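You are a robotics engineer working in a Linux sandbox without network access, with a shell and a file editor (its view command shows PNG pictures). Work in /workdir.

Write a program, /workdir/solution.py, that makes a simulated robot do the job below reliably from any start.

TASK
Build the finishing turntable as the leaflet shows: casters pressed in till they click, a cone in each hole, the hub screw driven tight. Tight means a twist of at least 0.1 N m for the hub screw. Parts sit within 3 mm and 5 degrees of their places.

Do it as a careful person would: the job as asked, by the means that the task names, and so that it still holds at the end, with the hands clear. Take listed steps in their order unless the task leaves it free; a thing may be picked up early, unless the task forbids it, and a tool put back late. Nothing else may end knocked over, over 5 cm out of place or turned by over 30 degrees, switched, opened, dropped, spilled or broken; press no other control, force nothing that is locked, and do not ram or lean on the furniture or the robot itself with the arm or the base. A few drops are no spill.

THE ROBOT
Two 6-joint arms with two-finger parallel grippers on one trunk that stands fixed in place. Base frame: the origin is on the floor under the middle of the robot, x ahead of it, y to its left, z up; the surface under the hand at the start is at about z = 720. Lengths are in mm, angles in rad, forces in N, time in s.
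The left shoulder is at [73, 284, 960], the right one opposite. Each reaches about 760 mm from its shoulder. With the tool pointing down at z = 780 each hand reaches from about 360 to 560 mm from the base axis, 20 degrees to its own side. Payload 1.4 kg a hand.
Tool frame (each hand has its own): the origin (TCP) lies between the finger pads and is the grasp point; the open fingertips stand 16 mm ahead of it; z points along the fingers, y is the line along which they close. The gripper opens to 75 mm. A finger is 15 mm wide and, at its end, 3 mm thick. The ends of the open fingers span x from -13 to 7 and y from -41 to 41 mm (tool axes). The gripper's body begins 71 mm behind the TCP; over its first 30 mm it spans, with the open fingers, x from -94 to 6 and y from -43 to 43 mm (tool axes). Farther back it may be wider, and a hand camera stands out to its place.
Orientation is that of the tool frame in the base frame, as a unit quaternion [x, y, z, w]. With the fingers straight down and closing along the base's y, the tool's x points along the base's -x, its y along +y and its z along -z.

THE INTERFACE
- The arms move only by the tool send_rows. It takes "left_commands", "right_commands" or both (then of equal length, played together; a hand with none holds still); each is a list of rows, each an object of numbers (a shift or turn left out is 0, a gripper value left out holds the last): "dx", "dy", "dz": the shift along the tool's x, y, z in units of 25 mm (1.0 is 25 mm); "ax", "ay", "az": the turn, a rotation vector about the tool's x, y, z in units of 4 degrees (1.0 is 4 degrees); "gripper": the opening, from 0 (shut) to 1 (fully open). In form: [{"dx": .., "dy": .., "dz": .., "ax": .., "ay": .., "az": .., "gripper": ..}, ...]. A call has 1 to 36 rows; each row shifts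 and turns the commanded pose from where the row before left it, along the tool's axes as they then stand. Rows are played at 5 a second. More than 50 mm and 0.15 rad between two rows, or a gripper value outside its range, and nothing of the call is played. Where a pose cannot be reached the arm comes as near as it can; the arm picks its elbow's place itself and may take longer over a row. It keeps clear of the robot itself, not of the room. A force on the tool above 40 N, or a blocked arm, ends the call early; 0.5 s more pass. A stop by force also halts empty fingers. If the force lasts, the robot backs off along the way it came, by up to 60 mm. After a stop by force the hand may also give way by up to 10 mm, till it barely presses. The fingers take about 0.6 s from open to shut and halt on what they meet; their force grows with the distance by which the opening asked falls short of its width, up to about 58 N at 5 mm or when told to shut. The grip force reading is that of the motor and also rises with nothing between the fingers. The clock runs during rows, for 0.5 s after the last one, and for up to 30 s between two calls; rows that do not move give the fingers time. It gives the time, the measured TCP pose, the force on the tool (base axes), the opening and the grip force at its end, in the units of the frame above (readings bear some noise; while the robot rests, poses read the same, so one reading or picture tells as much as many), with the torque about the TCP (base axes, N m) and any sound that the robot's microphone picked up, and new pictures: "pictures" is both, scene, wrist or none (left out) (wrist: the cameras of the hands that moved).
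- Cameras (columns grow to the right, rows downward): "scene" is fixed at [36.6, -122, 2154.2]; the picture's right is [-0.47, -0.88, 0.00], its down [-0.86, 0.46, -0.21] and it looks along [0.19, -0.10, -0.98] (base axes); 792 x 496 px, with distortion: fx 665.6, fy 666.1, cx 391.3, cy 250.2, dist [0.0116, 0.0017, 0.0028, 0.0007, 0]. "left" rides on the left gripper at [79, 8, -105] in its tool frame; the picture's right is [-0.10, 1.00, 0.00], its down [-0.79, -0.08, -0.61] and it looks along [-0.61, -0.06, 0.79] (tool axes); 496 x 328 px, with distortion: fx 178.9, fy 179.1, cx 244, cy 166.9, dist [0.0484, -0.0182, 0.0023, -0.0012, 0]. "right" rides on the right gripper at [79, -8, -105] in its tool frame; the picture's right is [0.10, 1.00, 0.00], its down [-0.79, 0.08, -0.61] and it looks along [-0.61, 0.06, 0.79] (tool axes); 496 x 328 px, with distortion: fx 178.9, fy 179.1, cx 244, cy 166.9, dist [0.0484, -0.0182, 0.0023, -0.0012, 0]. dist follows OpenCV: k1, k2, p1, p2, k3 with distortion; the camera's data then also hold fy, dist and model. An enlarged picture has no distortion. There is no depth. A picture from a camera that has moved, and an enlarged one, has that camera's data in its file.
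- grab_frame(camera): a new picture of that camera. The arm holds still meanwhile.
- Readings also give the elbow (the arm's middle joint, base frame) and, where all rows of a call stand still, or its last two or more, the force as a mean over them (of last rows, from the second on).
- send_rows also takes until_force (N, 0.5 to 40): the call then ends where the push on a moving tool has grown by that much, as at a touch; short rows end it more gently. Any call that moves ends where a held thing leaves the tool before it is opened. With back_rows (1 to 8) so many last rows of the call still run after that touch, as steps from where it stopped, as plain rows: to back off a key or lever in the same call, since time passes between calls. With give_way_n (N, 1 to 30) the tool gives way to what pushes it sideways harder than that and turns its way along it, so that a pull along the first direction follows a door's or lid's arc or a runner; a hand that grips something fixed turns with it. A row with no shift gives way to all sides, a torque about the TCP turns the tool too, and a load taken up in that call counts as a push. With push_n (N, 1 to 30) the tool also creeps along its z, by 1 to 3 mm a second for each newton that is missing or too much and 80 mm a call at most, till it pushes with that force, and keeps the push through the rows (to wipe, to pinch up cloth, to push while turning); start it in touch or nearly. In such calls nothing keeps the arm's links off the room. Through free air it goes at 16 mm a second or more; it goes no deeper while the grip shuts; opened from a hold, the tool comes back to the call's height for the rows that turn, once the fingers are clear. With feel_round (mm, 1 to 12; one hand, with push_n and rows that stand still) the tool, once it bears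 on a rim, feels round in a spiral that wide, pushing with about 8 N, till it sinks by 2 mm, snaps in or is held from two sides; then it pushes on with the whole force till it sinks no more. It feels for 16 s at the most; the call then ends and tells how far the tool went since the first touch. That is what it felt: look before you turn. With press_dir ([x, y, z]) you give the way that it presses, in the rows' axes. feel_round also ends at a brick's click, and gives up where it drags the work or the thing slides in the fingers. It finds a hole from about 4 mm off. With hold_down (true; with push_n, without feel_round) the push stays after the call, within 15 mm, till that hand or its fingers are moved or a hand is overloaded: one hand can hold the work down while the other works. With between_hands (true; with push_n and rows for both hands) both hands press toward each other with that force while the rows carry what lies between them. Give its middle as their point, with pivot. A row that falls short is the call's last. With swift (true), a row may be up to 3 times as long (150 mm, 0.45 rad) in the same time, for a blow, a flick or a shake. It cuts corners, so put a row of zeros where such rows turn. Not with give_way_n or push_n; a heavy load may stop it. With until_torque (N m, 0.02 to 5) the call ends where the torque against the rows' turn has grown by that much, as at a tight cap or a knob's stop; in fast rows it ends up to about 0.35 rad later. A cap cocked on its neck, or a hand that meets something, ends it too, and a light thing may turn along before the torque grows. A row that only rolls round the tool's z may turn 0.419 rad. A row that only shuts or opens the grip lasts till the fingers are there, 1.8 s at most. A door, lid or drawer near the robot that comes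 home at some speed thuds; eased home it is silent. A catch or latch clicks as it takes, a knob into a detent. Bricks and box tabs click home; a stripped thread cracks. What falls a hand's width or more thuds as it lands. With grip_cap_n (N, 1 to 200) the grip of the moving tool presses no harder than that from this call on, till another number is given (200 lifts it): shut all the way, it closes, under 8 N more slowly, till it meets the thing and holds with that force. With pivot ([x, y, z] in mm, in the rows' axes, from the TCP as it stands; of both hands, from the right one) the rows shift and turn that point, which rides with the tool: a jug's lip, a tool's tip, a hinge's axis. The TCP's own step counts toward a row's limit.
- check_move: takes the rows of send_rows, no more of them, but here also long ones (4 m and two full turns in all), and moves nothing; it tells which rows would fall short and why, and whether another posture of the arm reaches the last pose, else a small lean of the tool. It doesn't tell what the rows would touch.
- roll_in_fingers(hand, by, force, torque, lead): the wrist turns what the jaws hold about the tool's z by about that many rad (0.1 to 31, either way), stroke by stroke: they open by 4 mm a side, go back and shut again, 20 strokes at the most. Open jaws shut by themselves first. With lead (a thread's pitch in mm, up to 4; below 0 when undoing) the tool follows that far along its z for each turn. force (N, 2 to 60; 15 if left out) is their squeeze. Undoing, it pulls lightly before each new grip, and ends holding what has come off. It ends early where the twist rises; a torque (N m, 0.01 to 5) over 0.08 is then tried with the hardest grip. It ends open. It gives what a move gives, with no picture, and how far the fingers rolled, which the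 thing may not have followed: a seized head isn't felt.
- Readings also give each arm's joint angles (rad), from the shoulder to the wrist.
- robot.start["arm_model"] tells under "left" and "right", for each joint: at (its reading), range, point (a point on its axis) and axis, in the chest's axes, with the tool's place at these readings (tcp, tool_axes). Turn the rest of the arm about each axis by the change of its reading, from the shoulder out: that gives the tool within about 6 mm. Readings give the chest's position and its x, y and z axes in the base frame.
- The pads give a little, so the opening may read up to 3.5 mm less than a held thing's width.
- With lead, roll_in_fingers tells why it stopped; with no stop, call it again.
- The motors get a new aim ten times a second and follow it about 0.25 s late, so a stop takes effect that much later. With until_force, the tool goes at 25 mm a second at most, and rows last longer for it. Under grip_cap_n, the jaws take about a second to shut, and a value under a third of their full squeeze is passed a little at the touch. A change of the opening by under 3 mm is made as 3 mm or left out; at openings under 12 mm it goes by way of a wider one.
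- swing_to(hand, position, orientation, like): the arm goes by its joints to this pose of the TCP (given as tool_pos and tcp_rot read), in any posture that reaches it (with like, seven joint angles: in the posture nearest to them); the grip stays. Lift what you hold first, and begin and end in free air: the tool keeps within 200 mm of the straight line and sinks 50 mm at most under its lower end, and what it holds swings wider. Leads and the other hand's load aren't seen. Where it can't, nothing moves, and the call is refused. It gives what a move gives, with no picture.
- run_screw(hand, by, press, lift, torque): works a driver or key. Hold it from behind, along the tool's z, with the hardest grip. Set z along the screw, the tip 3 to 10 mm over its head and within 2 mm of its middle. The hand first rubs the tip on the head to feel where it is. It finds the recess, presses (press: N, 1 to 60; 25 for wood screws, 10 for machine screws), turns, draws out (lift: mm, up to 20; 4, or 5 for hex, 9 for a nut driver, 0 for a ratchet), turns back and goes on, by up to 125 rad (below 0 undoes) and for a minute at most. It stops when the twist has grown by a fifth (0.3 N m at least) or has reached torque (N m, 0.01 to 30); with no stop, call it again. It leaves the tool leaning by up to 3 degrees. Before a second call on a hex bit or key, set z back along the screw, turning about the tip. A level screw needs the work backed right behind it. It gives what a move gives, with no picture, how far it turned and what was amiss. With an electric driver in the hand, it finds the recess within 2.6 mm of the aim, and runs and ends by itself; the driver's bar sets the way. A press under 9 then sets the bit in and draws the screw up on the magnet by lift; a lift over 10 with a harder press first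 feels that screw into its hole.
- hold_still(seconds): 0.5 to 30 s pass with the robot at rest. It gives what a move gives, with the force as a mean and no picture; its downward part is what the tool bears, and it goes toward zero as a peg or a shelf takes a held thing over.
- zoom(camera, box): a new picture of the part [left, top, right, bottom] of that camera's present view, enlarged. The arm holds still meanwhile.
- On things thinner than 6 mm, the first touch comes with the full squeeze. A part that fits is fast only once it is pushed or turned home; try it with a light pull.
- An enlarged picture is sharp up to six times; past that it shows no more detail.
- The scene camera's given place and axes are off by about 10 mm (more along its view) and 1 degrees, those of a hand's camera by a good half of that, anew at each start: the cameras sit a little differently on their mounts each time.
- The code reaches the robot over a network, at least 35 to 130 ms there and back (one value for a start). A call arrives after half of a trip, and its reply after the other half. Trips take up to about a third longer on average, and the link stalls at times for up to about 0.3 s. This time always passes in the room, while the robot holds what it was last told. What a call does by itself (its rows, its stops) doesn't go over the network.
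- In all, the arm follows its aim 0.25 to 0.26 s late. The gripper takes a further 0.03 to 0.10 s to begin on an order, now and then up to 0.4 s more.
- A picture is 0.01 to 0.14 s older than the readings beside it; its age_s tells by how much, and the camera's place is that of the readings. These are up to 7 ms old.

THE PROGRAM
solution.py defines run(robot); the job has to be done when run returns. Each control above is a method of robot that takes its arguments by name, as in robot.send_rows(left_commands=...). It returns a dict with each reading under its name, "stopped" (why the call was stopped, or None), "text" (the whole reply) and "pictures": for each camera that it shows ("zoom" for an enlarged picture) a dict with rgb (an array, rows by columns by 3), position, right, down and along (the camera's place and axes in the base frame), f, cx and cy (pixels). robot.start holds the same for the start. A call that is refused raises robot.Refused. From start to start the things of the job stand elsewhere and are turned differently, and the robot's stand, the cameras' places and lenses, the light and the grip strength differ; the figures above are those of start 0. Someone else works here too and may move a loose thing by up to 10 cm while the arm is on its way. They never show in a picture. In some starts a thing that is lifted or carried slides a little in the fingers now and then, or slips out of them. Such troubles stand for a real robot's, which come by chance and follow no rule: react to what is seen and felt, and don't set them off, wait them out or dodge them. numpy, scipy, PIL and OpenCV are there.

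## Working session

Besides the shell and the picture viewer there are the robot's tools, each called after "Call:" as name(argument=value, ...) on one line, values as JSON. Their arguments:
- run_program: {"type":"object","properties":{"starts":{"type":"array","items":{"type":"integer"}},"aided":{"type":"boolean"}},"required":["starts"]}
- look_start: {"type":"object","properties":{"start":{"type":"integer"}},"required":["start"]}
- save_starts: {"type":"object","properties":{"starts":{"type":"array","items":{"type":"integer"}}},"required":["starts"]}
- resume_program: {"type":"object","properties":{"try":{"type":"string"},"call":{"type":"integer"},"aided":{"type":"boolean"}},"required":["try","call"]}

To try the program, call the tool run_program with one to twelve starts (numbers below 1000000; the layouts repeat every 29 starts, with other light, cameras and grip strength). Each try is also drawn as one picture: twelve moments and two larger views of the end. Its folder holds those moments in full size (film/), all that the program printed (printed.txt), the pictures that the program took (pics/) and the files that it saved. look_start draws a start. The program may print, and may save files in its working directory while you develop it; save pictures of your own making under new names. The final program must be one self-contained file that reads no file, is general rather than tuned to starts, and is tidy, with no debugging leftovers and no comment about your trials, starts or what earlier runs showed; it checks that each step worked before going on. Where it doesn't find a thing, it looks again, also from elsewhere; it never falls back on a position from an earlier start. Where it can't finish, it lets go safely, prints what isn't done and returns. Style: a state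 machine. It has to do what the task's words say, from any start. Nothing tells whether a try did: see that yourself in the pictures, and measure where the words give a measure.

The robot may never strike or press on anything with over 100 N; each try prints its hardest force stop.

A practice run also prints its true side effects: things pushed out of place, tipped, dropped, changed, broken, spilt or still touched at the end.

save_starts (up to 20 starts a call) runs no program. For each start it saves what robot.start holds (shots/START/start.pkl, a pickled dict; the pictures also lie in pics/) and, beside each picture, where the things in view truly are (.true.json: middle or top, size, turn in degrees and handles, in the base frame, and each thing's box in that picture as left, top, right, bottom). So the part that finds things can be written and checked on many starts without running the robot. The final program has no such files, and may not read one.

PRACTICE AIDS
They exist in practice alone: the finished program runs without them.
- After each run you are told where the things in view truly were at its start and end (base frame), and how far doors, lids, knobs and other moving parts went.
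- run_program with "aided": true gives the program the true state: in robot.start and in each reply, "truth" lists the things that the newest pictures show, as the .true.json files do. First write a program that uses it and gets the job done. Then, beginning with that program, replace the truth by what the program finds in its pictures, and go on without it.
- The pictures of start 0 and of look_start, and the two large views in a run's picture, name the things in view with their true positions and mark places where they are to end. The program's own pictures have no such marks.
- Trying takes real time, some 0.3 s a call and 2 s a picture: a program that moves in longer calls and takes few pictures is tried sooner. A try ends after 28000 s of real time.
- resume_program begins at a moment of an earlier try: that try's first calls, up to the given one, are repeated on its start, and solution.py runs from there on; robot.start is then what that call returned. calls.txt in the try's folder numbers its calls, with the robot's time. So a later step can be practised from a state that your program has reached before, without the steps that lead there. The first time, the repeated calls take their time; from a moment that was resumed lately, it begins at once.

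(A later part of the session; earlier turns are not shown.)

```bash
cd /workdir; cat src/d_shapes.py src/e_calibration.py
```

```text
# ---------------------------------------------------------------- shapes of the kit and the hand

TABLE = 720.0


def box_distance(points, low, high):
    outside = np.maximum(np.asarray(low) - points, points - np.asarray(high))
    return length(np.maximum(outside, 0)) + np.minimum(outside.max(-1), 0)


def pillar_distance(points, x, y, radius, low, high):
    flat = np.stack([np.hypot(points[..., 0] - x, points[..., 1] - y), points[..., 2]], -1)
    return box_distance(flat, (-1e3, low), (radius, high))


class Plate:
    """A flat wooden part with holes; its origin is the middle of its underside.
    Pillars and screw heads on it are given as x, y, radius and height of the top."""

    def __init__(self, name, half, thickness, holes, hole_radius, pillars=()):
        self.name, self.half, self.thickness, self.pillars = name, half, thickness, pillars
        self.holes, self.hole_radius = np.array(holes, float).reshape(-1, 2), hole_radius
        self.turns = 6 if len(half) == 1 else 2
        if len(half) == 1:
            self.rim = ring(half[0], thickness, 40)
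            self.outline = Edges.circle(half[0], thickness, 90, contrast=-1)
        else:
            self.rim = np.array([[a * half[0], b * half[1], thickness] for a, b in ((1, 1), (-1, 1), (-1, -1), (1, -1))])
            self.outline = Edges.join([Edges.line(a, b, unit((a + b) * [1, 1, 0]), 20, -1)
                                       for a, b in zip(self.rim, np.roll(self.rim, -1, 0))])
        self.all_edges = Edges.join([self.outline] + [Edges.circle(hole_radius, thickness, 16, hole, 1)
                                                      for hole in self.holes])
        self.extent, self.middle = length(self.rim).max() + 10, np.array([[0, 0, thickness / 2]])
        self.spheres = np.c_[ring(half[0] - thickness / 2, thickness / 2, 36), np.full(36, thickness / 2)]

    def hole(self, index):
        return np.r_[self.holes[index], self.thickness]

    def turned_like(self, T, other):
        """Of the poses that look the same as T, the one nearest to the other."""
        poses = T @ turn(2, 2 * np.pi * np.arange(self.turns) / self.turns)
        return poses[(poses[:, :3, 0] @ other[:3, 0]).argmax()]

    def edges(self, view, T):
        return self.all_edges

    def hulls(self, T):
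        pillars = [np.r_[ring(radius, self.thickness, 12, (x, y)), ring(radius, top, 12, (x, y))]
                   for x, y, radius, top in self.pillars]
        return [carry(T, points) for points in [np.r_[self.rim, self.rim * [1, 1, 0]]] + pillars]

    def emboss(self, ground, T):
        FINE.fill(ground, carry(T, self.rim), T[2, 3] + self.thickness)
        for hole in self.holes:
            FINE.fill(ground, carry(T, ring(self.hole_radius + 1.2, 0, 16, hole)), T[2, 3])
        for x, y, radius, top in self.pillars:
            FINE.fill(ground, carry(T, ring(radius - 1.2, 0, 16, (x, y))), T[2, 3] + top)

    def distance(self, points):
        if len(self.half) == 1:
            nearest = pillar_distance(points, 0, 0, self.half[0], 0, self.thickness)
        else:
            nearest = box_distance(points, self.rim[2] * [1, 1, 0], self.rim[0])
        for x, y, radius, top in self.pillars:
            nearest = np.minimum(nearest, pillar_distance(points, x, y, radius, 0, top))
        return nearest


class Block(Plate):
    """A plate so thick that its sides show."""

    def edges(self, view, T):
        return Edges.box(self.rim[2] * [1, 1, 0], self.rim[0], carry(inverse(T), view.eye[None])[0], outline_only=True)


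class Solid:
    """A turned part; its origin is the middle of its lower end.

    The profile is a closed outline of radius and height, anticlockwise. Rests are the tilts at
    which it lies still on a flat top. Metal shows its colour only where it mirrors the room above."""

    def __init__(self, name, profile, colour, rests, metal=False, bore=0.0):
        self.name, self.colour, self.rests, self.metal = name, colour, rests, metal
        self.profile = np.array(profile, float)
        self.radius, self.height = self.profile.max(0)
        self.extent = length(self.profile).max()
        self.middle = np.array([[0, 0, self.height / 2]])
        self.stretches = [(a, b) for a, b in zip(self.profile, np.roll(self.profile, -1, 0)) if a[0] + b[0] > 0]
        corners = np.r_[self.profile, [[0, 0], [0, self.height]]]
        self.outer = cv2.convexHull(corners.astype(np.float32))[:, 0].astype(float)
        self.faces = unit((np.roll(self.outer, -1, 0) - self.outer)[:, ::-1] * [1, -1])
        self.hull = np.concatenate([ring(r, z, 16) for r, z in self.outer if r > 0] + [[[0, 0, self.height]]])
        self.section = cv2.fillPoly(np.zeros((int(self.height * 8) + 17, int(self.radius * 8) + 9), np.uint8),
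                                    [np.round(self.profile * 8 + [0, 8]).astype(np.int32)], 1)
        self.section = cv2.erode(self.section, np.ones((3, 3), np.uint8))
        self.spheres = np.c_[self.hull[::2], np.zeros(len(self.hull[::2]))]
        self._spread_probes(bore)

    def _spread_probes(self, bore):
        """Points all over the surface, with normal, area and colour; a bore counts as a dark lid."""
        spacing = np.sqrt(self.radius * (self.radius + self.height)) / 5
        ends = [z for r, z in self.profile if r == bore]
        skins = [(a, b, self.colour) for a, b in self.stretches if max(a[0], b[0]) > bore]
        if bore:
            skins += [(np.array([0, min(ends)]), np.array([bore, min(ends)]), DARK),
                      (np.array([bore, max(ends)]), np.array([0, max(ends)]), DARK)]
        probes = []
        for a, b, colour in skins:
            out, up = unit(b - a)[::-1] * [1, -1]
            count = int(np.ceil(length(b - a) / spacing))
            for r, z in a + (b - a) * ((np.arange(count) + 0.5) / count)[:, None]:
                around = max(int(2 * np.pi * r / spacing), 4)
                area = 2 * np.pi * r * length(b - a) / count / around
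                probes.append(np.c_[ring(r, z, around), ring(out, up, around), np.tile([area, colour], (around, 1))])
        probes = np.concatenate(probes)
        self.points, self.normals, self.areas = probes[:, :3], probes[:, 3:6], probes[:, 6]
        self.colours = probes[:, 7].astype(int)
        self.skin = np.concatenate([self.points[self.colours != DARK]] + [ring(r, z, 16) for r, z in self.profile])
        self.bulk = (self.areas @ self.points / self.areas.sum())[None]
        directions = leaning(np.zeros(3), *grid(np.arange(0, 360, 15), np.arange(0, 181, 5)).T)[:, None, :3, 2]
        self.unhidden = ~self.hides(self.points + 0.3 * self.normals, directions).reshape(24, 37, -1)

    def hides(self, points, directions):
        """Whether the part itself lies in the way from points on it along directions."""
        hidden = False
        for step in np.geomspace(0.6, 2 * self.extent, 22):
            way = points + step * directions
            row = np.clip(np.round(way[..., 2] * 8 + 8).astype(int), 0, self.section.shape[0] - 1)
            column = np.minimum(np.round(np.hypot(way[..., 0], way[..., 1]) * 8).astype(int), self.section.shape[1] - 1)
            hidden = hidden | (self.section[row, column] > 0)
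        return hidden

    def areas_seen(self, eyes):
        """The probes' areas, or zero where the part hides them from the eyes (in its own axes)."""
        toward = unit(eyes - self.middle)
        heading, tilt = np.degrees([np.arctan2(toward[:, 1], toward[:, 0]), np.arccos(np.clip(toward[:, 2], -1, 1))])
        return self.areas * self.unhidden[np.rint(heading / 15).astype(int) % 24, np.rint(tilt / 5).astype(int)]

    def edges(self, view, T):
        eye = carry(inverse(T), view.eye[None])[0]
        parts = [Edges.circle(r, z, int(np.clip(3 * r, 12, 40))) for r, z in self.profile if r > 2]
        for a, b in self.stretches:
            out, up = unit(b - a)[::-1] * [1, -1]
            cosine = (a[0] - (eye[2] - a[1]) * up / max(out, 0.01)) / max(length(eye[:2]), 1e-6)
            if out > 0.2 and length(b - a) > 1.5 and abs(cosine) < 1:
                for side in (-1, 1):
                    around = turn(2, np.arctan2(eye[1], eye[0]) + side * np.arccos(cosine))
                    start, end, normal = carry(around, np.array([(a[0], 0, a[1]), (b[0], 0, b[1]), (out, 0, up)]))
                    parts.append(Edges.line(start, end, normal, int(length(b - a) / 1.6) + 1))
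        edges = Edges.join(parts)
        return edges[~self.hides(edges.points, unit(eye - edges.points))]

    def hulls(self, T):
        return [carry(T, self.hull)]

    def distance(self, points):
        flat = np.stack([length(points[..., :2]), points[..., 2]], -1)
        sides = self.faces[:, 0] > -0.5
        return (flat @ self.faces[sides].T - (self.faces * self.outer).sum(1)[sides]).max(-1)


class Driver:
    """The electric driver; its origin is the tip of its bit, and its grip pads face along y."""

    name = "driver"
    BODY = np.array([[-20.0, -19.7, 114.0], [20.0, 19.7, 244.0]])
    BAR = np.array([[-28.0, -4.0, 98.0], [20.0, 4.0, 106.0]])
    SHAFT_RADIUS, COLLAR, REST = 3.4, (14.0, 87.0), TABLE + 6
    extent, middle = 245.0, np.array([[0, 0, 120.0]])
    spheres = np.r_[grid([0], [0], np.arange(3.4, 87, 8), [SHAFT_RADIUS]), grid([0], [0], [110, 140, 170, 200, 225], [29])]

    def edges(self, view, T):
        eye = carry(inverse(T), view.eye[None])[0]
        body = Edges.box(*self.BODY, eye, outline_only=True)
        body.points[:, :2] *= 1 - 0.05 * abs(np.sin(2 * np.arctan2(eye[1], eye[0])))
        bar = Edges.box(self.BAR[0], self.BAR[1] * [-0.8, 1, 1], eye, outline_only=True)
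        return Edges.join([body[body.points[:, 2] < 235], bar[bar.points[:, 0] < -16.1]])

    def emboss(self, ground, T):
        FINE.fill(ground, carry(T, ring(self.COLLAR[0], 0, 12)), T[2, 3] + self.BODY[1, 2])

    def hulls(self, T):
        collar = np.r_[ring(self.COLLAR[0], self.COLLAR[1], 12), ring(self.COLLAR[0], self.BODY[0, 2], 12)]
        shaft = np.r_[ring(self.SHAFT_RADIUS, 0, 8), ring(self.SHAFT_RADIUS, self.COLLAR[1], 8)]
        return [carry(T, points) for points in (grid(*self.BODY.T), grid(*self.BAR.T), collar, shaft)]

    def distance(self, points):
        return np.minimum.reduce([box_distance(points, *self.BODY), box_distance(points, *self.BAR),
                                  pillar_distance(points, 0, 0, self.COLLAR[0], 0, self.BODY[0, 2])])


class Fingers:
    """The gripper in its tool frame. Each section of a finger is z, least x, greatest x, thickness."""

    TIP = 16.0
    SECTIONS = np.array([[16, -7.5, 5.5, 3], [-11, -26, 6.5, 7], [-35, -47, 7.5, 17], [-52, -94, 8, 23], [-71, -94, 9, 27]])
    BODY = np.array([[x, y, z] for x in (-97, 8) for y in (-66, 66) for z in (-71, -100)], float)
    INNER_EDGE = ((3.5, 16.0), (-5.8, 16.0), (-19.0, -1.5), (-29.0, -13.0))
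    OUTER_EDGE = ((2.3, 14.0), (6.3, -10.0), (13.4, -28.0))

    def edges(self, view, T):
        parts = []
        for side in (-1, 1):
            face = side * view.opening / 2
            ridge = [(6.5, face + side * thickness, z) for thickness, z in self.OUTER_EDGE]
            parts += [Edges.line(a, b, (0, side, 0), 10) for a, b in zip(ridge, ridge[1:])]
            parts.append(Edges.line((5, face + 0.4 * side, self.TIP), (5, face + 1.8 * side, self.TIP), (1, 0, 1), 4))
            if view.opening / 2 > side * carry(inverse(T), view.eye[None])[0, 1] + 6:
                inner = [(x, face, z) for x, z in self.INNER_EDGE]
                parts += [Edges.line(a, b, (0, -side, 0), 7) for a, b in zip(inner, inner[1:])]
        return Edges.join(parts)

    def spheres(self, opening):
        """The whole hand as rows of x, y, z and radius."""
        balls = []
        for z in (14.5, 10.5, 6.5, 2, -3, -8, -14, -21, -30, -42, -58):
            low, high, thickness = (np.interp(-z, -self.SECTIONS[:, 0], self.SECTIONS[:, k]) for k in (1, 2, 3))
            across = np.linspace(low + thickness / 2, high - thickness / 2, 4)
            balls.append(grid(across, np.array([-0.5, 0.5]) * (opening + thickness), [z], [thickness / 2]))
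        return np.concatenate(balls + [grid([-82, -57, -32, -7], [-50, -25, 0, 25, 50], [-86], [16]),
                                       grid([-44], [0], [-120, -155, -190], [40]),
                                       grid([10, 35, 60], [0], [-125], [15]), [[86, 0, -114, 26]]])

    def hulls(self, T, opening, margin=1.0):
        pieces = [self.BODY]
        for side in (-1, 1):
            corners = [[[x, side * (opening / 2 + y), z + margin] for x in (low - margin, high + margin)
                        for y in (-margin, thickness + margin)] for z, low, high, thickness in self.SECTIONS]
            pieces += [np.array(a + b) for a, b in zip(corners, corners[1:])]
        return [carry(T, piece) for piece in pieces]


class Balls:
    """Spheres given as rows of x, y, z and radius."""

    def __init__(self, spheres):
        self.spheres, self.middle = spheres, spheres[:, :3].mean(0)[None]
        self.extent = (length(spheres[:, :3] - self.middle) + spheres[:, 3]).max()

    def distance(self, points):
        return np.minimum.reduce([length(points - ball[:3]) - ball[3] for ball in self.spheres])


FINGERS, DRIVER = Fingers(), Driver()
BASE = Plate("base", (86, 86), 21, ring(64, 0, 6)[:, :2], 8.0, [(0, 0, 6, 67)])
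PLATTER = Plate("platter", (92,), 12, ring(70, 0, 6)[:, :2], 4.0, [(0, 0, 22, 28)])
CASTER_TRAY = Plate("caster tray", (48, 78), 18, grid([-27, 27], [-54, 0, 54]), 8.7, [(0, y, 4.5, 19) for y in (-71, 71)])
CONE_TRAY = Plate("cone tray", (53, 88), 18, grid([-30, 30], [-60, 0, 60]), 4.7, [(0, y, 4.5, 19) for y in (-81, 81)])
HUB_TRAY = Plate("hub tray", (28, 85), 18, [(0, -60)], 3.5, [(0, 56, 5.5, 30), (0, -78, 4.5, 19), (0, 78, 4.5, 19)])
BLOCK = Block("driver block", (35, 52.5), 70, [(0, 0)], 4.5)

CONE = Solid("cone", [(0, 0), (2.9, 0), (3.9, 1), (3.9, 8), (14, 8), (14, 17.8), (1, 45.6), (0, 46)], YELLOW, (0, 38, 115))
CASTER = Solid("caster", [(0, 0), (6.7, 0), (7.9, 1.2), (7.9, 10), (11, 10), (11, 19), (10, 20), (6.2, 20), (4.5, 22.4),
                          (2, 23.7), (0, 24)], STEEL, (0, 72), metal=True)
SLEEVE = Solid("sleeve", [(7.2, 0), (9, 0), (10, 1), (10, 45), (9, 46), (7.2, 46), (6.2, 45), (6.2, 1)],
               YELLOW, (0, 90), metal=True, bore=6.2)
WASHER = Solid("washer", [(3.3, 3.6), (10.2, 3.6), (10.2, 0.8), (11, 0), (17, 0), (17, 8), (16, 9), (4.1, 9), (3.3, 8.2)],
               BLACK, (0, 90, 180), bore=3.3)
SCREW = Solid("screw", [(0, 0), (2.9, 0), (2.9, 16), (5.4, 16), (5.4, 18.5), (4, 20), (0, 20)], STEEL, (81, 180), metal=True)


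def handled(shape, width, grips, stages, weight):
    """Tell how a part is handled: its width (mm) between the fingers, the heights on its axis at which they
    take it, the tilts at which it may be set down on the table, and its weight (N)."""
    shape.width, shape.grips, shape.stages, shape.weight = width, grips, stages, weight


handled(CONE, 28, [15], (0, 40, 46, 115), 0.1)
handled(CASTER, 22, [17], (0, 72), 0.3)
handled(SLEEVE, 20, [36], (0, 90), 0.7)
handled(WASHER, 34, [6, 3], (0, 12, 90, 95, 180), 0.1)
handled(SCREW, 10.8, [17.5], (81,), 0.05)
handled(PLATTER, 44, [19.5], (0,), 2.0)
DRIVER.weight = 4.3
KIT = {CASTER: 6, SLEEVE: 1, CONE: 6, WASHER: 1, SCREW: 1}
# ---------------------------------------------------------------- calibration of the arms

def gravity_torques(points, axes, tool):
    """Torque (N m) of the links' weight about each joint."""
    hand = points[..., 4, :] + 70 * tool[..., :3, 2]
    middles = [(points[..., k, :] + points[..., k + 1, :]) / 2 for k in (1, 2, 3)] + [points[..., 4, :], hand]
    torques = np.zeros(points.shape[:-1])
    for last, (middle, mass) in enumerate(zip(middles, (1.47, 0.98, 0.47, 0.4, 0.6)), 2):
        moment = np.cross(middle[..., None, :] - points[..., :last, :], [0, 0, -9.81e-3 * mass])
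        torques[..., :last] += (moment * axes[..., :last, :]).sum(-1)
    return torques


class Calibration:
    """Where the hands and their cameras truly are, learnt from pictures of the wooden plates.

    Per arm: joint offsets, sag under gravity, gear play, the stand's tilt and shift, and the
    camera's turn and shift on its mount. Each resting place of a plate is solved for as well."""

    MEAN = np.r_[np.zeros(6), 0, .0007, .001, .01, .015, 0, -.003, -.002, -.0005, -.001, -.001, -.001,
                 0, -.01, 0, np.zeros(9)]
    SPREAD = np.r_[.012, .012, .012, .06, .03, .05, 1e-6, .001, .002, .007, .012, 1e-6, np.full(6, .0008),
                   .007, .006, 1e-6, 12, 6, 8, np.full(3, .008), np.full(3, 8.0)]
    SIZE = len(MEAN)
    JOINT_NOISE = 0.0007

    def __init__(self, mounts):
        self.nominal = mounts
        self.values = {hand: self.MEAN.copy() for hand in SIDES}
        self.fingers = {}
        self.spots, self.sightings, self.latest = [], [], {}

    def mount(self, hand):
        return nudged(self.nominal[hand], self.values[hand][24:])

    def tool_in_camera(self, hand):
        T = inverse(self.mount(hand))
        return placed(T, self.fingers.get(hand, place(T)))

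    def find_fingers(self, hand, views):
        """Measure where the fingers are in front of their camera; tells whether their edges were found."""
        views = [view.alone() for view in views]
        start = inverse(self.mount(hand))
        across = np.arange(-14, 14.1, 1.4)
        offsets = grid(across, across, [0.0]) + np.arange(-28, 28.1, 4)[:, None, None] * unit(place(start))
        poses = shift(*offsets.reshape(-1, 3).T) @ start
        scores = sum(edge_score(FINGERS.edges(view, start), poses, view, 1.2) for view in views)
        fit = fit_pose(FINGERS, poses[scores.argmax()], views, spread_matrix(0.3, 8), (2.0, 1.2, 0.8, 0.5), start)
        if fit.support > 0.55:
            self.fingers[hand] = place(fit.pose)
        return fit.support > 0.55

    def frames(self, hand, q, play):
        value, side = self.values[hand], SIDES[hand]
        torques = gravity_torques(*joint_frames(side, q))
        points, axes, flange = joint_frames(side, q + value[:6] + value[6:12] * torques + value[12:18] * play)
        stand = nudged(shift(*shoulder(side)), value[18:24]) @ shift(*-shoulder(side))
        return carry(stand, points), axes @ stand[:3, :3].T, stand @ flange, torques

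    def camera(self, hand, q, play):
        return self.frames(hand, q, play)[2] @ self.mount(hand)

    def tool(self, hand, q, play=0.0):
        return self.camera(hand, q, play) @ self.tool_in_camera(hand)

    def joints(self, hand, T, rounds=4):
        """The joint readings at which the tool truly has the pose(s) T."""
        side = SIDES[hand]
        q = joints_for(side, T)
        for _ in range(rounds):
            q = joints_for(side, T @ inverse(self.tool(hand, q)) @ forward(side, q))
        return q

    def slack(self, hand):
        """How much farther the joints must be read to have moved, owing to their play."""
        return -self.values[hand][12:18]

    def locate(self, view):
        view.pose = self.camera(view.hand, view.q, view.play)
        view.tool = view.pose @ self.tool_in_camera(view.hand)
        margin = 1.0 if view.hand in self.fingers else 4.0
        view.clear = 1 - view.paint(view.blank(), FINGERS.hulls(view.tool, view.opening, margin))

    def add(self, view, plate, fit):
        """Note a sighting of a plate that lies on the table."""
        if plate not in self.latest:
            self.latest[plate] = len(self.spots)
            self.spots.append(fit.pose)
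        spot = self.spots[self.latest[plate]]
        pose, frame = plate.turned_like(fit.pose, spot), np.kron(np.eye(2), view.pose[:3, :3])
        if length(step_between(spot, pose)[:3]) < 0.8:
            self.sightings.append([view.hand, view.q, view.play, self.latest[plate], inverse(view.pose) @ pose,
                                   frame.T @ fit.information @ frame])

    def split_moved(self):
        """Give a plate a new resting place if its sightings jump at some time; tells whether one did."""
        for plate, spot in self.latest.items():
            own = [s for s in self.sightings if s[3] == spot]
            poses = np.array([self.camera(*s[:3]) @ s[4] for s in own])
            jumps = length(np.diff(place(poses), axis=0))
            if len(own) > 1 and jumps.max() > 14:
                self.latest[plate] = len(self.spots)
                self.spots.append(poses[-1])
                for sighting in own[jumps.argmax() + 1:]:
                    sighting[3] = self.latest[plate]
                return True
        return False

    def _arm_equations(self, hand, start):
        sightings = [s for s in self.sightings if s[0] == hand]
        if not sightings:
            return
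        plays = np.array([s[2] for s in sightings])
        frames = zip(*self.frames(hand, np.array([s[1] for s in sightings]), plays))
        mount = self.mount(hand)
        for (_, _, play, spot, seen, information), (points, axes, flange, torques) in zip(sightings, frames):
            camera = flange @ mount
            implied = camera @ seen

            def turning(about, through):
                return np.c_[about, np.cross(about, place(implied) - through)].T

            def moving(along):
                return np.r_[np.zeros((3, 3)), along]

            joints, R = turning(axes, points), flange[:3, :3]
            J = np.c_[joints, joints * torques, joints * play, turning(np.eye(3), points[0]), moving(np.eye(3)),
                      turning(R.T, place(camera)), moving(R), -np.eye(6)]
            frame = np.kron(np.eye(2), camera[:3, :3])
            information = frame @ information @ frame.T
            noise = self.JOINT_NOISE ** 2 * joints @ joints.T + np.diag([1e-6] * 3 + [0.04] * 3)
            weight = information @ np.linalg.inv(np.eye(6) + noise @ information)
            gap = step_between(self.spots[spot], implied)
            yield np.r_[start:start + self.SIZE, 2 * self.SIZE + 6 * spot + np.arange(6)], J, weight, gap

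    def solve(self):
        count = 2 * self.SIZE + 6 * len(self.spots)
        for strictness in (0, 0, 0.01, 0.1, 1, 1):
            H, g = np.zeros((count, count)), np.zeros(count)

            def add(columns, J, weight, gap):
                H[np.ix_(columns, columns)] += J.T @ weight @ J
                g[columns] -= J.T @ weight @ gap

            for start, hand in zip((0, self.SIZE), SIDES):
                own = start + np.arange(self.SIZE)
                add(own, np.eye(self.SIZE), np.diag(self.SPREAD ** -2), self.values[hand] - self.MEAN)
                if hand in self.fingers:
                    tcp = carry(self.mount(hand), self.fingers[hand][None])[0]
                    J = np.c_[np.cross(np.eye(3), tcp - place(self.mount(hand))).T, np.eye(3)]
                    add(own[24:], J, np.eye(3) / 0.8 ** 2, tcp)
                for columns, J, weight, gap in self._arm_equations(hand, start):
                    add(columns, J, weight / (1 + gap @ weight @ gap / 15 * strictness), gap)
            for spot, pose in enumerate(self.spots):
                gap = np.r_[np.cross([0, 0, 1], pose[:3, 2]), 0, 0, pose[2, 3] - TABLE]
                add(2 * self.SIZE + 6 * spot + np.arange(6), np.eye(6), spread_matrix((0.03, 0.03, 90), (300, 300, 0.1)), gap)
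            step = np.linalg.solve(H, g)
            for start, hand in zip((0, self.SIZE), SIDES):
                self.values[hand] += step[start:start + self.SIZE]
            self.spots = [nudged(pose, s) for pose, s in zip(self.spots, step[2 * self.SIZE:].reshape(-1, 6))]
        if self.split_moved():
            self.solve()
```

```bash
cd /workdir; cat src/f_plates.py src/g_arm.py src/h_scene.py
```

```text
# ---------------------------------------------------------------- finding the wooden plates

def find_holes(view, height):
    """Dark round spots in wood, as rows of x, y and radius on a level plane."""
    red = view.smooth[..., 0]
    size = int(np.clip(26 * view.scale(view.at_height(view.size / 2, height)), 25, 121)) | 1
    around = cv2.morphologyEx(red, cv2.MORPH_CLOSE, np.ones((size, size), np.uint8))
    dark = ((red < 0.66 * around) & (around > 50) & (view.clear > 0)).astype(np.uint8)
    holes = []
    for contour in cv2.findContours(dark, cv2.RETR_LIST, cv2.CHAIN_APPROX_NONE)[0]:
        if not 8 <= len(contour) <= 4 * size:
            continue
        rim = view.at_height(contour[:, 0], height)[:, :2]
        middle = (rim.min(0) + rim.max(0)) / 2
        radii = length(rim - middle)
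        radius = radii.mean() + 0.5 / view.scale(np.r_[middle, height])
        if 2.5 < radius < 11.5 and radii.std() < 0.22 * radius:
            holes.append(np.r_[middle, radius])
    return np.array(holes).reshape(-1, 3)


def match_holes(plate, holes, least):
    """Ways to lay a plate's hole pattern on found holes: (pattern indices, found holes, heading, middle)."""
    found = holes[abs(holes[:, 2] / plate.hole_radius - 1) < 0.3]
    if not least <= len(found) <= 40:
        return []
    spots, pattern = found[:, 0] + 1j * found[:, 1], plate.holes[:, 0] + 1j * plate.holes[:, 1]
    i, j = np.triu_indices(len(spots), 1)
    a, b = np.nonzero(~np.eye(len(pattern), dtype=bool))
    factor = (spots[j] - spots[i])[:, None] / (pattern[b] - pattern[a])
    middle = spots[i][:, None] - factor * pattern[a]
    fits = abs(abs(factor) - 1) < 0.14
    factor, middle = factor[fits], middle[fits]
    gaps = abs((middle[:, None] + factor[:, None] * pattern)[..., None] - spots)
    near = gaps.min(2) < 7.0
    matches = []
    for k in np.argsort(-(near * (1 - gaps.min(2) / 30)).sum(1)):
        if near[k].sum() < least or len(matches) == 3:
            break
        if all(abs(middle[k] - other[3]) > 20 for other in matches):
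            matches.append((np.nonzero(near[k])[0], found[gaps[k].argmin(1)[near[k]]], np.angle(factor[k]), middle[k]))
    return matches


def find_plate(plate, view, holes, height, spread=(4.0, 15.0)):
    """The best fit of a plate whose underside is at about the given height, or None."""
    best = None
    prior = spread_matrix((spread[0], spread[0], 60), (100, 100, spread[1]))
    for indices, found, heading, middle in match_holes(plate, holes, 4):
        pixels = view.project(np.c_[found[:, :2], np.full(len(found), height + plate.thickness)])
        level = T = leaning([middle.real, middle.imag, height], np.degrees(heading), 0)
        points = np.array([plate.hole(index) for index in indices])
        for _ in range(4):
            gap = (pixels - view.project(carry(T, points))).ravel()
            J = np.array([(view.project(carry(nudged(T, 1e-4 * e), points)) - pixels).ravel() + gap
                          for e in np.eye(6)]).T / 1e-4
            T = nudged(T, np.linalg.solve(J.T @ J + prior, J.T @ gap + prior @ step_between(T, level)))
        square = len(plate.half) == 2 and plate.half[0] == plate.half[1]
        for angle in (0, 60, 120) if square else (0,):
            start = T @ turn(2, np.radians(angle))
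            fit = fit_pose(plate, start, [view], prior, (2.5, 1.5, 1.0), level @ turn(2, np.radians(angle)))
            if fit.in_sight > 0.45 and fit.support > 0.55 and (best is None or fit.support > best.support):
                best = fit
    return best


LEVEL = spread_matrix((0.05, 0.05, 30), (30, 30, 0.1))


def find_board(plate, views, taken):
    """The pose of an oblong plate on the table, told by its outline alone, or None.
    Taken are the cells of the coarse raster that other plates cover."""
    seen, bare = from_above(views, TABLE + plate.thickness, BARE)
    wooden = np.where((seen > 0.05) & ~taken, 1 - 2 * bare, 0).astype(np.float32)
    span = COARSE.cell * np.arange(-32, 33)
    trials = []
    for heading in range(0, 180, 5):
        local = abs(carry(turn(2, -np.radians(heading)), grid(span, span, [0]))[:, :2]) - plate.half
        depth = local.max(1).reshape(len(span), -1)
        inside, around = depth < -2, (depth > 4) & (depth < 20)
        match = cv2.filter2D(wooden, -1, (inside / inside.sum() - around / around.sum()).astype(np.float32))
        cell = np.unravel_index(match.argmax(), match.shape)
        trials.append((match.max(), leaning([*(COARSE.LOW + COARSE.cell * np.array(cell)), TABLE], heading, 0)))
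    match, start = max(trials, key=lambda trial: trial[0])
    fits = [fit_pose(plate, start @ turn(2, angle), views, LEVEL, (8.0, 4.0, 2.0, 1.2)) for angle in (0, np.pi)]
    best = max(fits, key=lambda fit: fit.support)
    return best.pose if match > 0.7 and best.support > 0.35 else None


def find_driver(views):
    """The poses of the driver's block and of the driver standing in it, or None."""
    bars = []
    for view in views:
        maps = view.colours()
        beside_green = cv2.dilate((maps[..., GREEN] > 0.7).astype(np.uint8), disc(view.focal / 18))
        rows, columns = np.nonzero(maps[..., RED] * beside_green * view.clear)
        if len(rows) > 3:
            bars.append((view, view.at_height([np.median(columns), np.median(rows)], DRIVER.REST + DRIVER.BAR[:, 2].mean())))
    if not bars:
        return None
    views, bar = [view for view, _ in bars], np.median([point for _, point in bars], axis=0)
    across = np.arange(-45, 46, 3.0)
    spots = grid(bar[0] + across, bar[1] + across, [TABLE], range(0, 180, 10))
    poses = leaning(spots[:, :3], spots[:, 3], 0)
    scores = np.zeros(len(poses))
    for heading in range(0, 180, 10):
        some = spots[:, 3] == heading
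        scores[some] = sum(edge_score(BLOCK.edges(view, placed(poses[some][0], bar * [1, 1, 0] + [0, 0, TABLE])), poses[some], view, 3.0)
                           for view in views)
    block = fit_pose(BLOCK, poses[scores.argmax()], views, LEVEL, (5.0, 3.0, 1.5, 1.0))
    away = place(block.pose) - bar
    start = leaning([*place(block.pose)[:2], DRIVER.REST], np.degrees(np.arctan2(away[1], away[0])), 0)
    driver = fit_pose(DRIVER, start, views, spread_matrix((0.5, 0.5, 10), 0.5))
    return (block.pose, driver.pose) if block.support > 0.35 else None
# ---------------------------------------------------------------- moving an arm

class Trouble(Exception):
    """A step didn't work out; the text says what was seen or felt."""


def read_pose(reply, hand):
    T = placed(np.eye(4), reply[f"{hand}_tool_pos"])
    T[:3, :3] = Rotation.from_quat(reply[f"{hand}_tcp_rot"]).as_matrix()
    return T


def row_between(A, B):
    """The row that takes the commanded pose from A to B."""
    step = step_between(np.eye(4), inverse(A) @ B)
    return dict(zip(("ax", "ay", "az", "dx", "dy", "dz"), np.r_[np.degrees(step[:3]) / 4, step[3:] / 25].tolist()))


def eased(span):
    """Fractions of a move that starts and ends gently; span is its length in full-speed rows."""
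    count = int(np.ceil(max(1.5 * span, 2.2 * np.sqrt(span), 1)))
    return (1 - np.cos(np.pi * np.arange(1, count + 1) / count)) / 2


def straight(A, B, pace=40.0):
    """Poses, one to a row, on the straight way from A to B."""
    step = step_between(A, B)
    return np.array([nudged(A, part * step) for part in eased(max(length(step[3:]) / pace, length(step[:3]) / 0.12))])


class Arm:
    """One arm. Friction leaves each joint short of its order by a lag, and a force on the tool bends
    the soft joints; the orders make up for both."""

    LAG = np.array([0.009, 0.025, 0.012, 0.014, 0.014, 0.014])
    STIFFNESS = np.array([100.0, 100.0, 115.0, 13.0, 13.0, 13.0])
    FULL_OPENING = 75.0
    CARE, JOINT_SETS = np.array([20, 20, 12, 1, 1, 0.6]), grid(*[[0, 1]] * 6)[1:]

    def __init__(self, robot, hand, calibration):
        self.robot, self.hand, self.side, self.calibration = robot, hand, SIDES[hand], calibration
        self.lens = robot.start["pictures"][hand]
        self.held, self.sounds = None, []
        self.read(robot.start)
        self.order, self.anchored = self.q, False

    def read(self, reply):
        self.reply = reply
        self.q = joints_for(self.side, read_pose(reply, self.hand))
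        self.opening = reply[f"{self.hand}_grip_width"]
        self.sounds += [reply["heard"]] if reply.get("heard") else []

    def jacobian(self, q, point):
        """How a point (tool axes) turns and shifts with each joint, one joint to a row."""
        points, axes, tool = joint_frames(self.side, q)
        return np.concatenate([axes, np.cross(axes, carry(tool, np.array([point], float)) - points)], -1)

    def torques(self, q, force, point):
        """Joint torques (N m) that exert a force (base axes) at a point (tool axes)."""
        return 1e-3 * self.jacobian(q, point)[..., 3:] @ force

    def bearing(self, q):
        """Joint torques that bear the held thing."""
        return self.torques(q, [0, 0, self.held.shape.weight], self.held.middle) if self.held else np.zeros(6)

    def sag(self, q):
        return -self.calibration.values[self.hand][6:12] * self.bearing(q)

    def play(self, q):
        return np.tanh((self.order - q - self.bearing(q) / self.STIFFNESS) / 0.004)

    def tool(self, q, play=0.0):
        return self.calibration.tool(self.hand, q + self.sag(q), play)

    @property
    def pose(self):
        return self.tool(self.q, self.play(self.q))

    def joints(self, T):
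        q = self.calibration.joints(self.hand, T)
        return q - self.sag(q)

    def swing(self, q):
        T = forward(self.side, q)
        self.read(self.robot.swing_to(hand=self.hand, position=place(T).tolist(), like=np.insert(q, 2, 0).tolist(),
                                      orientation=Rotation.from_matrix(T[:3, :3]).as_quat().tolist()))
        self.order, self.anchored = q, True

    def anchor(self):
        """Make the robot's commanded pose known again after a call that ended by touch."""
        if not self.anchored:
            self.swing(self.q + self.bearing(self.q) / self.STIFFNESS)

    def rows(self, orders):
        rows, last = [], self.order
        for order in orders:
            step = step_between(forward(self.side, last), forward(self.side, order))
            count = int(max(length(step[3:]) / 47, length(step[:3]) / 0.143)) + 1
            poses = forward(self.side, np.linspace(last, order, count + 1))
            rows += [row_between(A, B) for A, B in zip(poses, poses[1:])]
            last = order
        return rows

    def send(self, orders, opening=None):
        """Play joint orders, one to a row."""
        orders = np.clip(orders, JOINT_LOW, JOINT_HIGH)
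        rows = self.rows(orders)
        if opening is not None:
            rows[0]["gripper"] = float(np.clip(opening / self.FULL_OPENING, 0, 1))
        for first in range(0, len(rows), 36):
            self.read(self.robot.send_rows(**{f"{self.hand}_commands": rows[first:first + 36]}))
            if self.reply["stopped"]:
                self.order, self.anchored = self.q, False
                raise Trouble(f"the {self.hand} arm was stopped: {self.reply['stopped']}")
        self.order = orders[-1]

    def orders_along(self, path):
        """Orders that take the joints truly along a path of joint angles."""
        bearing, slack = self.bearing(self.q) / self.STIFFNESS, self.calibration.slack(self.hand)
        lag = self.LAG + slack + 0.2 * abs(bearing)
        held, order, orders = self.q - slack * self.play(self.q), self.order - bearing, []
        for q in path:
            moving, sense = abs(q - held) > 0.0006, np.sign(q - held)
            if not orders:
                orders.append(np.where(moving, held + 0.8 * lag * sense, order) + bearing)
            order, held = np.where(moving, q + lag * sense, order), np.where(moving, q, held)
            orders.append(order + self.bearing(q) / self.STIFFNESS)
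        return orders

    def follow(self, path, opening=None, still=2):
        self.anchor()
        orders = self.orders_along(path)
        self.send(orders + orders[-1:] * still, opening)

    def move(self, T, pace=40.0, opening=None, still=2):
        self.follow(self.joints(straight(self.pose, T, pace)), opening, still)

    def rest(self, rows=1, opening=None):
        self.anchor()
        self.send([self.order] * rows, opening)

    def relax(self):
        """Take the strain out of the joints where they stand."""
        self.anchor()
        self.send([self.q + self.bearing(self.q) / self.STIFFNESS] * 2)

    def settle(self, T, point=(0, 0, 0), tolerance=0.6, rounds=5):
        """Bring a point of the tool to its place in the pose T by small moves of few joints; gives the miss."""
        for left in range(rounds, -1, -1):
            miss = step_between(self.pose @ shift(*point), T @ shift(*point)) * self.CARE
            if length(miss) < tolerance or not left:
                return length(miss)
            J = self.jacobian(self.q, point) * self.CARE
            options = self.JOINT_SETS[:, :, None] * J
            steps = np.linalg.solve(options @ options.transpose(0, 2, 1) + 400 * np.eye(6), options @ miss[:, None])[..., 0]
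            bearing = self.bearing(self.q) / self.STIFFNESS
            gap, lag = self.order - self.q - bearing, self.LAG + 0.2 * abs(bearing)
            taut = gap * np.sign(steps) > 0.55 * lag
            scatter = self.JOINT_SETS * length(J) * (np.where(taut, 0.001, 0.0025) + 0.15 * abs(steps))
            best = (length(steps @ J - miss) ** 2 + length(scatter) ** 2).argmin()
            step, sense = steps[best].clip(-0.03, 0.03), np.sign(steps[best]) * self.JOINT_SETS[best]
            gap = np.where(taut[best] | (sense == 0), gap.clip(-1.7 * lag, 1.7 * lag), 0.85 * lag * sense)
            order = self.q + bearing + gap + step
            self.send([order + 0.3 * lag * sense] + [order] * 3)

    def press(self, force, point, seconds=1.0):
        """Push with a force (base axes) at a point of the tool that already bears on something."""
        strain = self.torques(self.q, np.array(force, float), point) / self.STIFFNESS
        self.send(self.order + np.outer(np.r_[eased(5 * seconds / 1.5), 1], strain))

    def look(self, target, radius):
        """An enlarged picture of the surroundings of a point."""
        camera = self.pose @ inverse(self.calibration.tool_in_camera(self.hand))
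        local = carry(inverse(camera), np.array([target], float))[0]
        size = np.array(self.lens["rgb"].shape[1::-1])
        half = np.clip(self.lens["f"] * radius / local[2], size[1] / 12, size[1] / 2) * size / size[1]
        middle = np.clip(local[:2] / local[2] * self.lens["f"] + [self.lens["cx"], self.lens["cy"]], half, size - half)
        return self.picture(np.r_[middle - half, middle + half])

    def picture(self, box):
        picture = self.robot.zoom(camera=self.hand, box=[float(edge) for edge in box])["pictures"]["zoom"]
        q = joints_for(self.side, picture_pose(picture) @ inverse(self.calibration.nominal[self.hand]))
        view = View(picture, self.hand, q + self.sag(q), self.play(q), self.opening)
        self.calibration.locate(view)
        return view
# ---------------------------------------------------------------- what lies where

class Thing:
    def __init__(self, shape, pose):
        self.shape, self.pose = shape, pose

    @property
    def middle(self):
        return carry(self.pose, self.shape.middle)[0]

    def hulls(self):
        return self.shape.hulls(self.pose)

    def distance(self, points):
        return self.shape.distance(carry(inverse(self.pose), points))


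class Raster:
    """A square grid over the table; rows run along x and columns along y."""

    LOW, HIGH = np.array([100.0, -880.0]), np.array([900.0, 720.0])

    def __init__(self, cell):
        self.cell = cell
        self.shape = tuple(((self.HIGH - self.LOW) / cell).astype(int))

    def points(self, z):
        return grid(*[low + self.cell * np.arange(n) for low, n in zip(self.LOW, self.shape)], [z]).reshape(self.shape + (3,))

    def index(self, points):
        cells = np.clip(np.rint((points[..., :2] - self.LOW) / self.cell), 0, np.array(self.shape) - 1).astype(int)
        return cells[..., 0], cells[..., 1]

    def fill(self, image, points, value):
        corners = np.rint((points[:, 1::-1] - self.LOW[::-1]) / self.cell * 8).astype(np.int32)
        return cv2.fillConvexPoly(image, cv2.convexHull(corners), float(value), shift=3)

    def seen_from(self, view, image, z):
        """The image, laid out level at height z, as the view's camera would see it."""
        axes = np.array([[0, self.cell, self.LOW[0]], [self.cell, 0, self.LOW[1]], [0, 0, z]]) - np.outer(view.eye, [0, 0, 1])
        lens = np.array([[view.focal, 0, view.centre[0]], [0, view.focal, view.centre[1]], [0, 0, 1]])
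        return cv2.warpPerspective(image, lens @ view.pose[:3, :3].T @ axes, view.rgb.shape[1::-1], flags=cv2.INTER_NEAREST)


FINE, COARSE = Raster(1.0), Raster(4.0)


def disc(radius):
    return cv2.getStructuringElement(cv2.MORPH_ELLIPSE, (2 * int(round(radius)) + 1,) * 2)


def from_above(views, z, colour):
    """For each cell of the coarse raster at height z: how well it is seen, and the vote for a colour."""
    points = COARSE.points(z)
    seen, votes = np.zeros(COARSE.shape), np.zeros(COARSE.shape)
    for view in views:
        uv, scale = view.project(points), view.scale(points)
        weight = view.open_at(uv) * (scale < 50) * np.minimum(scale, 1.5) * unit(view.eye - points)[..., 2] ** 4
        seen += weight
        votes += weight * sample(view.colours()[..., colour].copy(), uv)
    return seen, votes / np.maximum(seen, 1e-9)


class Scene:
    """The wooden things and the driver (fixtures), the loose parts, and the parts already fitted."""

    SHELF = ((-200, -600, 833), (170, 600, 893))

    def __init__(self):
        self.fixtures, self.loose, self.fitted, self.arms = {}, [], [], {}
        self.ground = np.full(FINE.shape, TABLE, np.float32)
        self.crowded, self.clutter = np.zeros(COARSE.shape, bool), np.full(COARSE.shape, TABLE)
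        self.wall = Raster.LOW[1]

    def distance(self, points, skip=()):
        """How far points are from everything but the things to skip; exact only up to 50 mm."""
        nearest = np.minimum.reduce([points[..., 2] - self.clutter[COARSE.index(points)], points[..., 1] - self.wall,
                                     box_distance(points, *self.SHELF)])
        low, high = points.reshape(-1, 3).min(0), points.reshape(-1, 3).max(0)
        for thing in [*self.fixtures.values(), *self.loose, *self.fitted, *self.arms.values()]:
            middle, reach = thing.middle, thing.shape.extent + 50
            if thing not in skip and box_distance(middle, low, high) < reach:
                close = ((points - middle) ** 2).sum(-1) < reach ** 2
                nearest[close] = np.minimum(nearest[close], thing.distance(points[close]))
        return nearest

    def set_fixture(self, shape, pose):
        """Note a fixture's pose, and lay out anew the heights at which parts can rest."""
        self.fixtures[shape] = Thing(shape, pose)
        self.ground[:] = TABLE
        for thing in sorted(self.fixtures.values(), key=lambda thing: thing.middle[2]):
            thing.shape.emboss(self.ground, thing.pose)

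    def covered(self, things, margin):
        """The cells of the coarse raster that lie under these things or within a margin of them."""
        mask = np.zeros(COARSE.shape, np.uint8)
        for hull in (hull for thing in things for hull in thing.hulls()):
            COARSE.fill(mask, hull, 1)
        return cv2.dilate(mask, disc(margin / COARSE.cell)) > 0

    def map_clutter(self, views):
        """Mark as crowded all that is neither table nor kit: the floor, the wall, the leaflet and other kits.
        The deeper in such a patch, the taller it may be."""
        seen, brown = from_above(views, TABLE + 5, BROWN)
        foreign = (((brown < 0.35) | (seen < 0.01)) & ~self.covered(self.fixtures.values(), 12)).astype(np.uint8)
        broad = cv2.morphologyEx(foreign, cv2.MORPH_OPEN, disc(6))
        self.crowded = cv2.morphologyEx(broad, cv2.MORPH_CLOSE, disc(10)) > 0
        self.crowded &= ~self.covered(self.fixtures.values(), 12)
        near, far = COARSE.index(np.array([[290, 0], [560, 0]]))[0]
        standing = self.crowded.astype(np.uint8)
        standing[:near] = standing[near]
        depth = COARSE.cell * cv2.distanceTransform(standing, cv2.DIST_L2, 5)
        self.clutter = TABLE + np.minimum(45 * cv2.dilate(standing, disc(1)) + 2 * depth, 300)
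        self.wall = COARSE.LOW[1] + COARSE.cell * np.median(standing[near:far].argmin(1)) - 75

    def ground_at(self, points):
        return self.ground[FINE.index(points)]

    def dropped(self, solid, spots):
        """Poses of a part let down onto the ground; a spot is its middle's x and y, its heading and its tilt."""
        poses = leaning(np.c_[spots[:, :2], np.zeros(len(spots))], spots[:, 2], spots[:, 3]) @ shift(z=-solid.height / 2)
        skin = carry(poses, solid.skin)
        poses[:, 2, 3] += (self.ground_at(skin) - skin[..., 2]).max(1)
        return poses

    def holes(self):
        plates = [thing for thing in self.fixtures.values() if isinstance(thing.shape, Plate)]
        spots = [carry(t.pose, np.array([(x, y, 0) for x, y, *_ in [*t.shape.holes, *t.shape.pillars]])) for t in plates]
        return np.concatenate(spots + [np.zeros((0, 3))])[:, :2]
```

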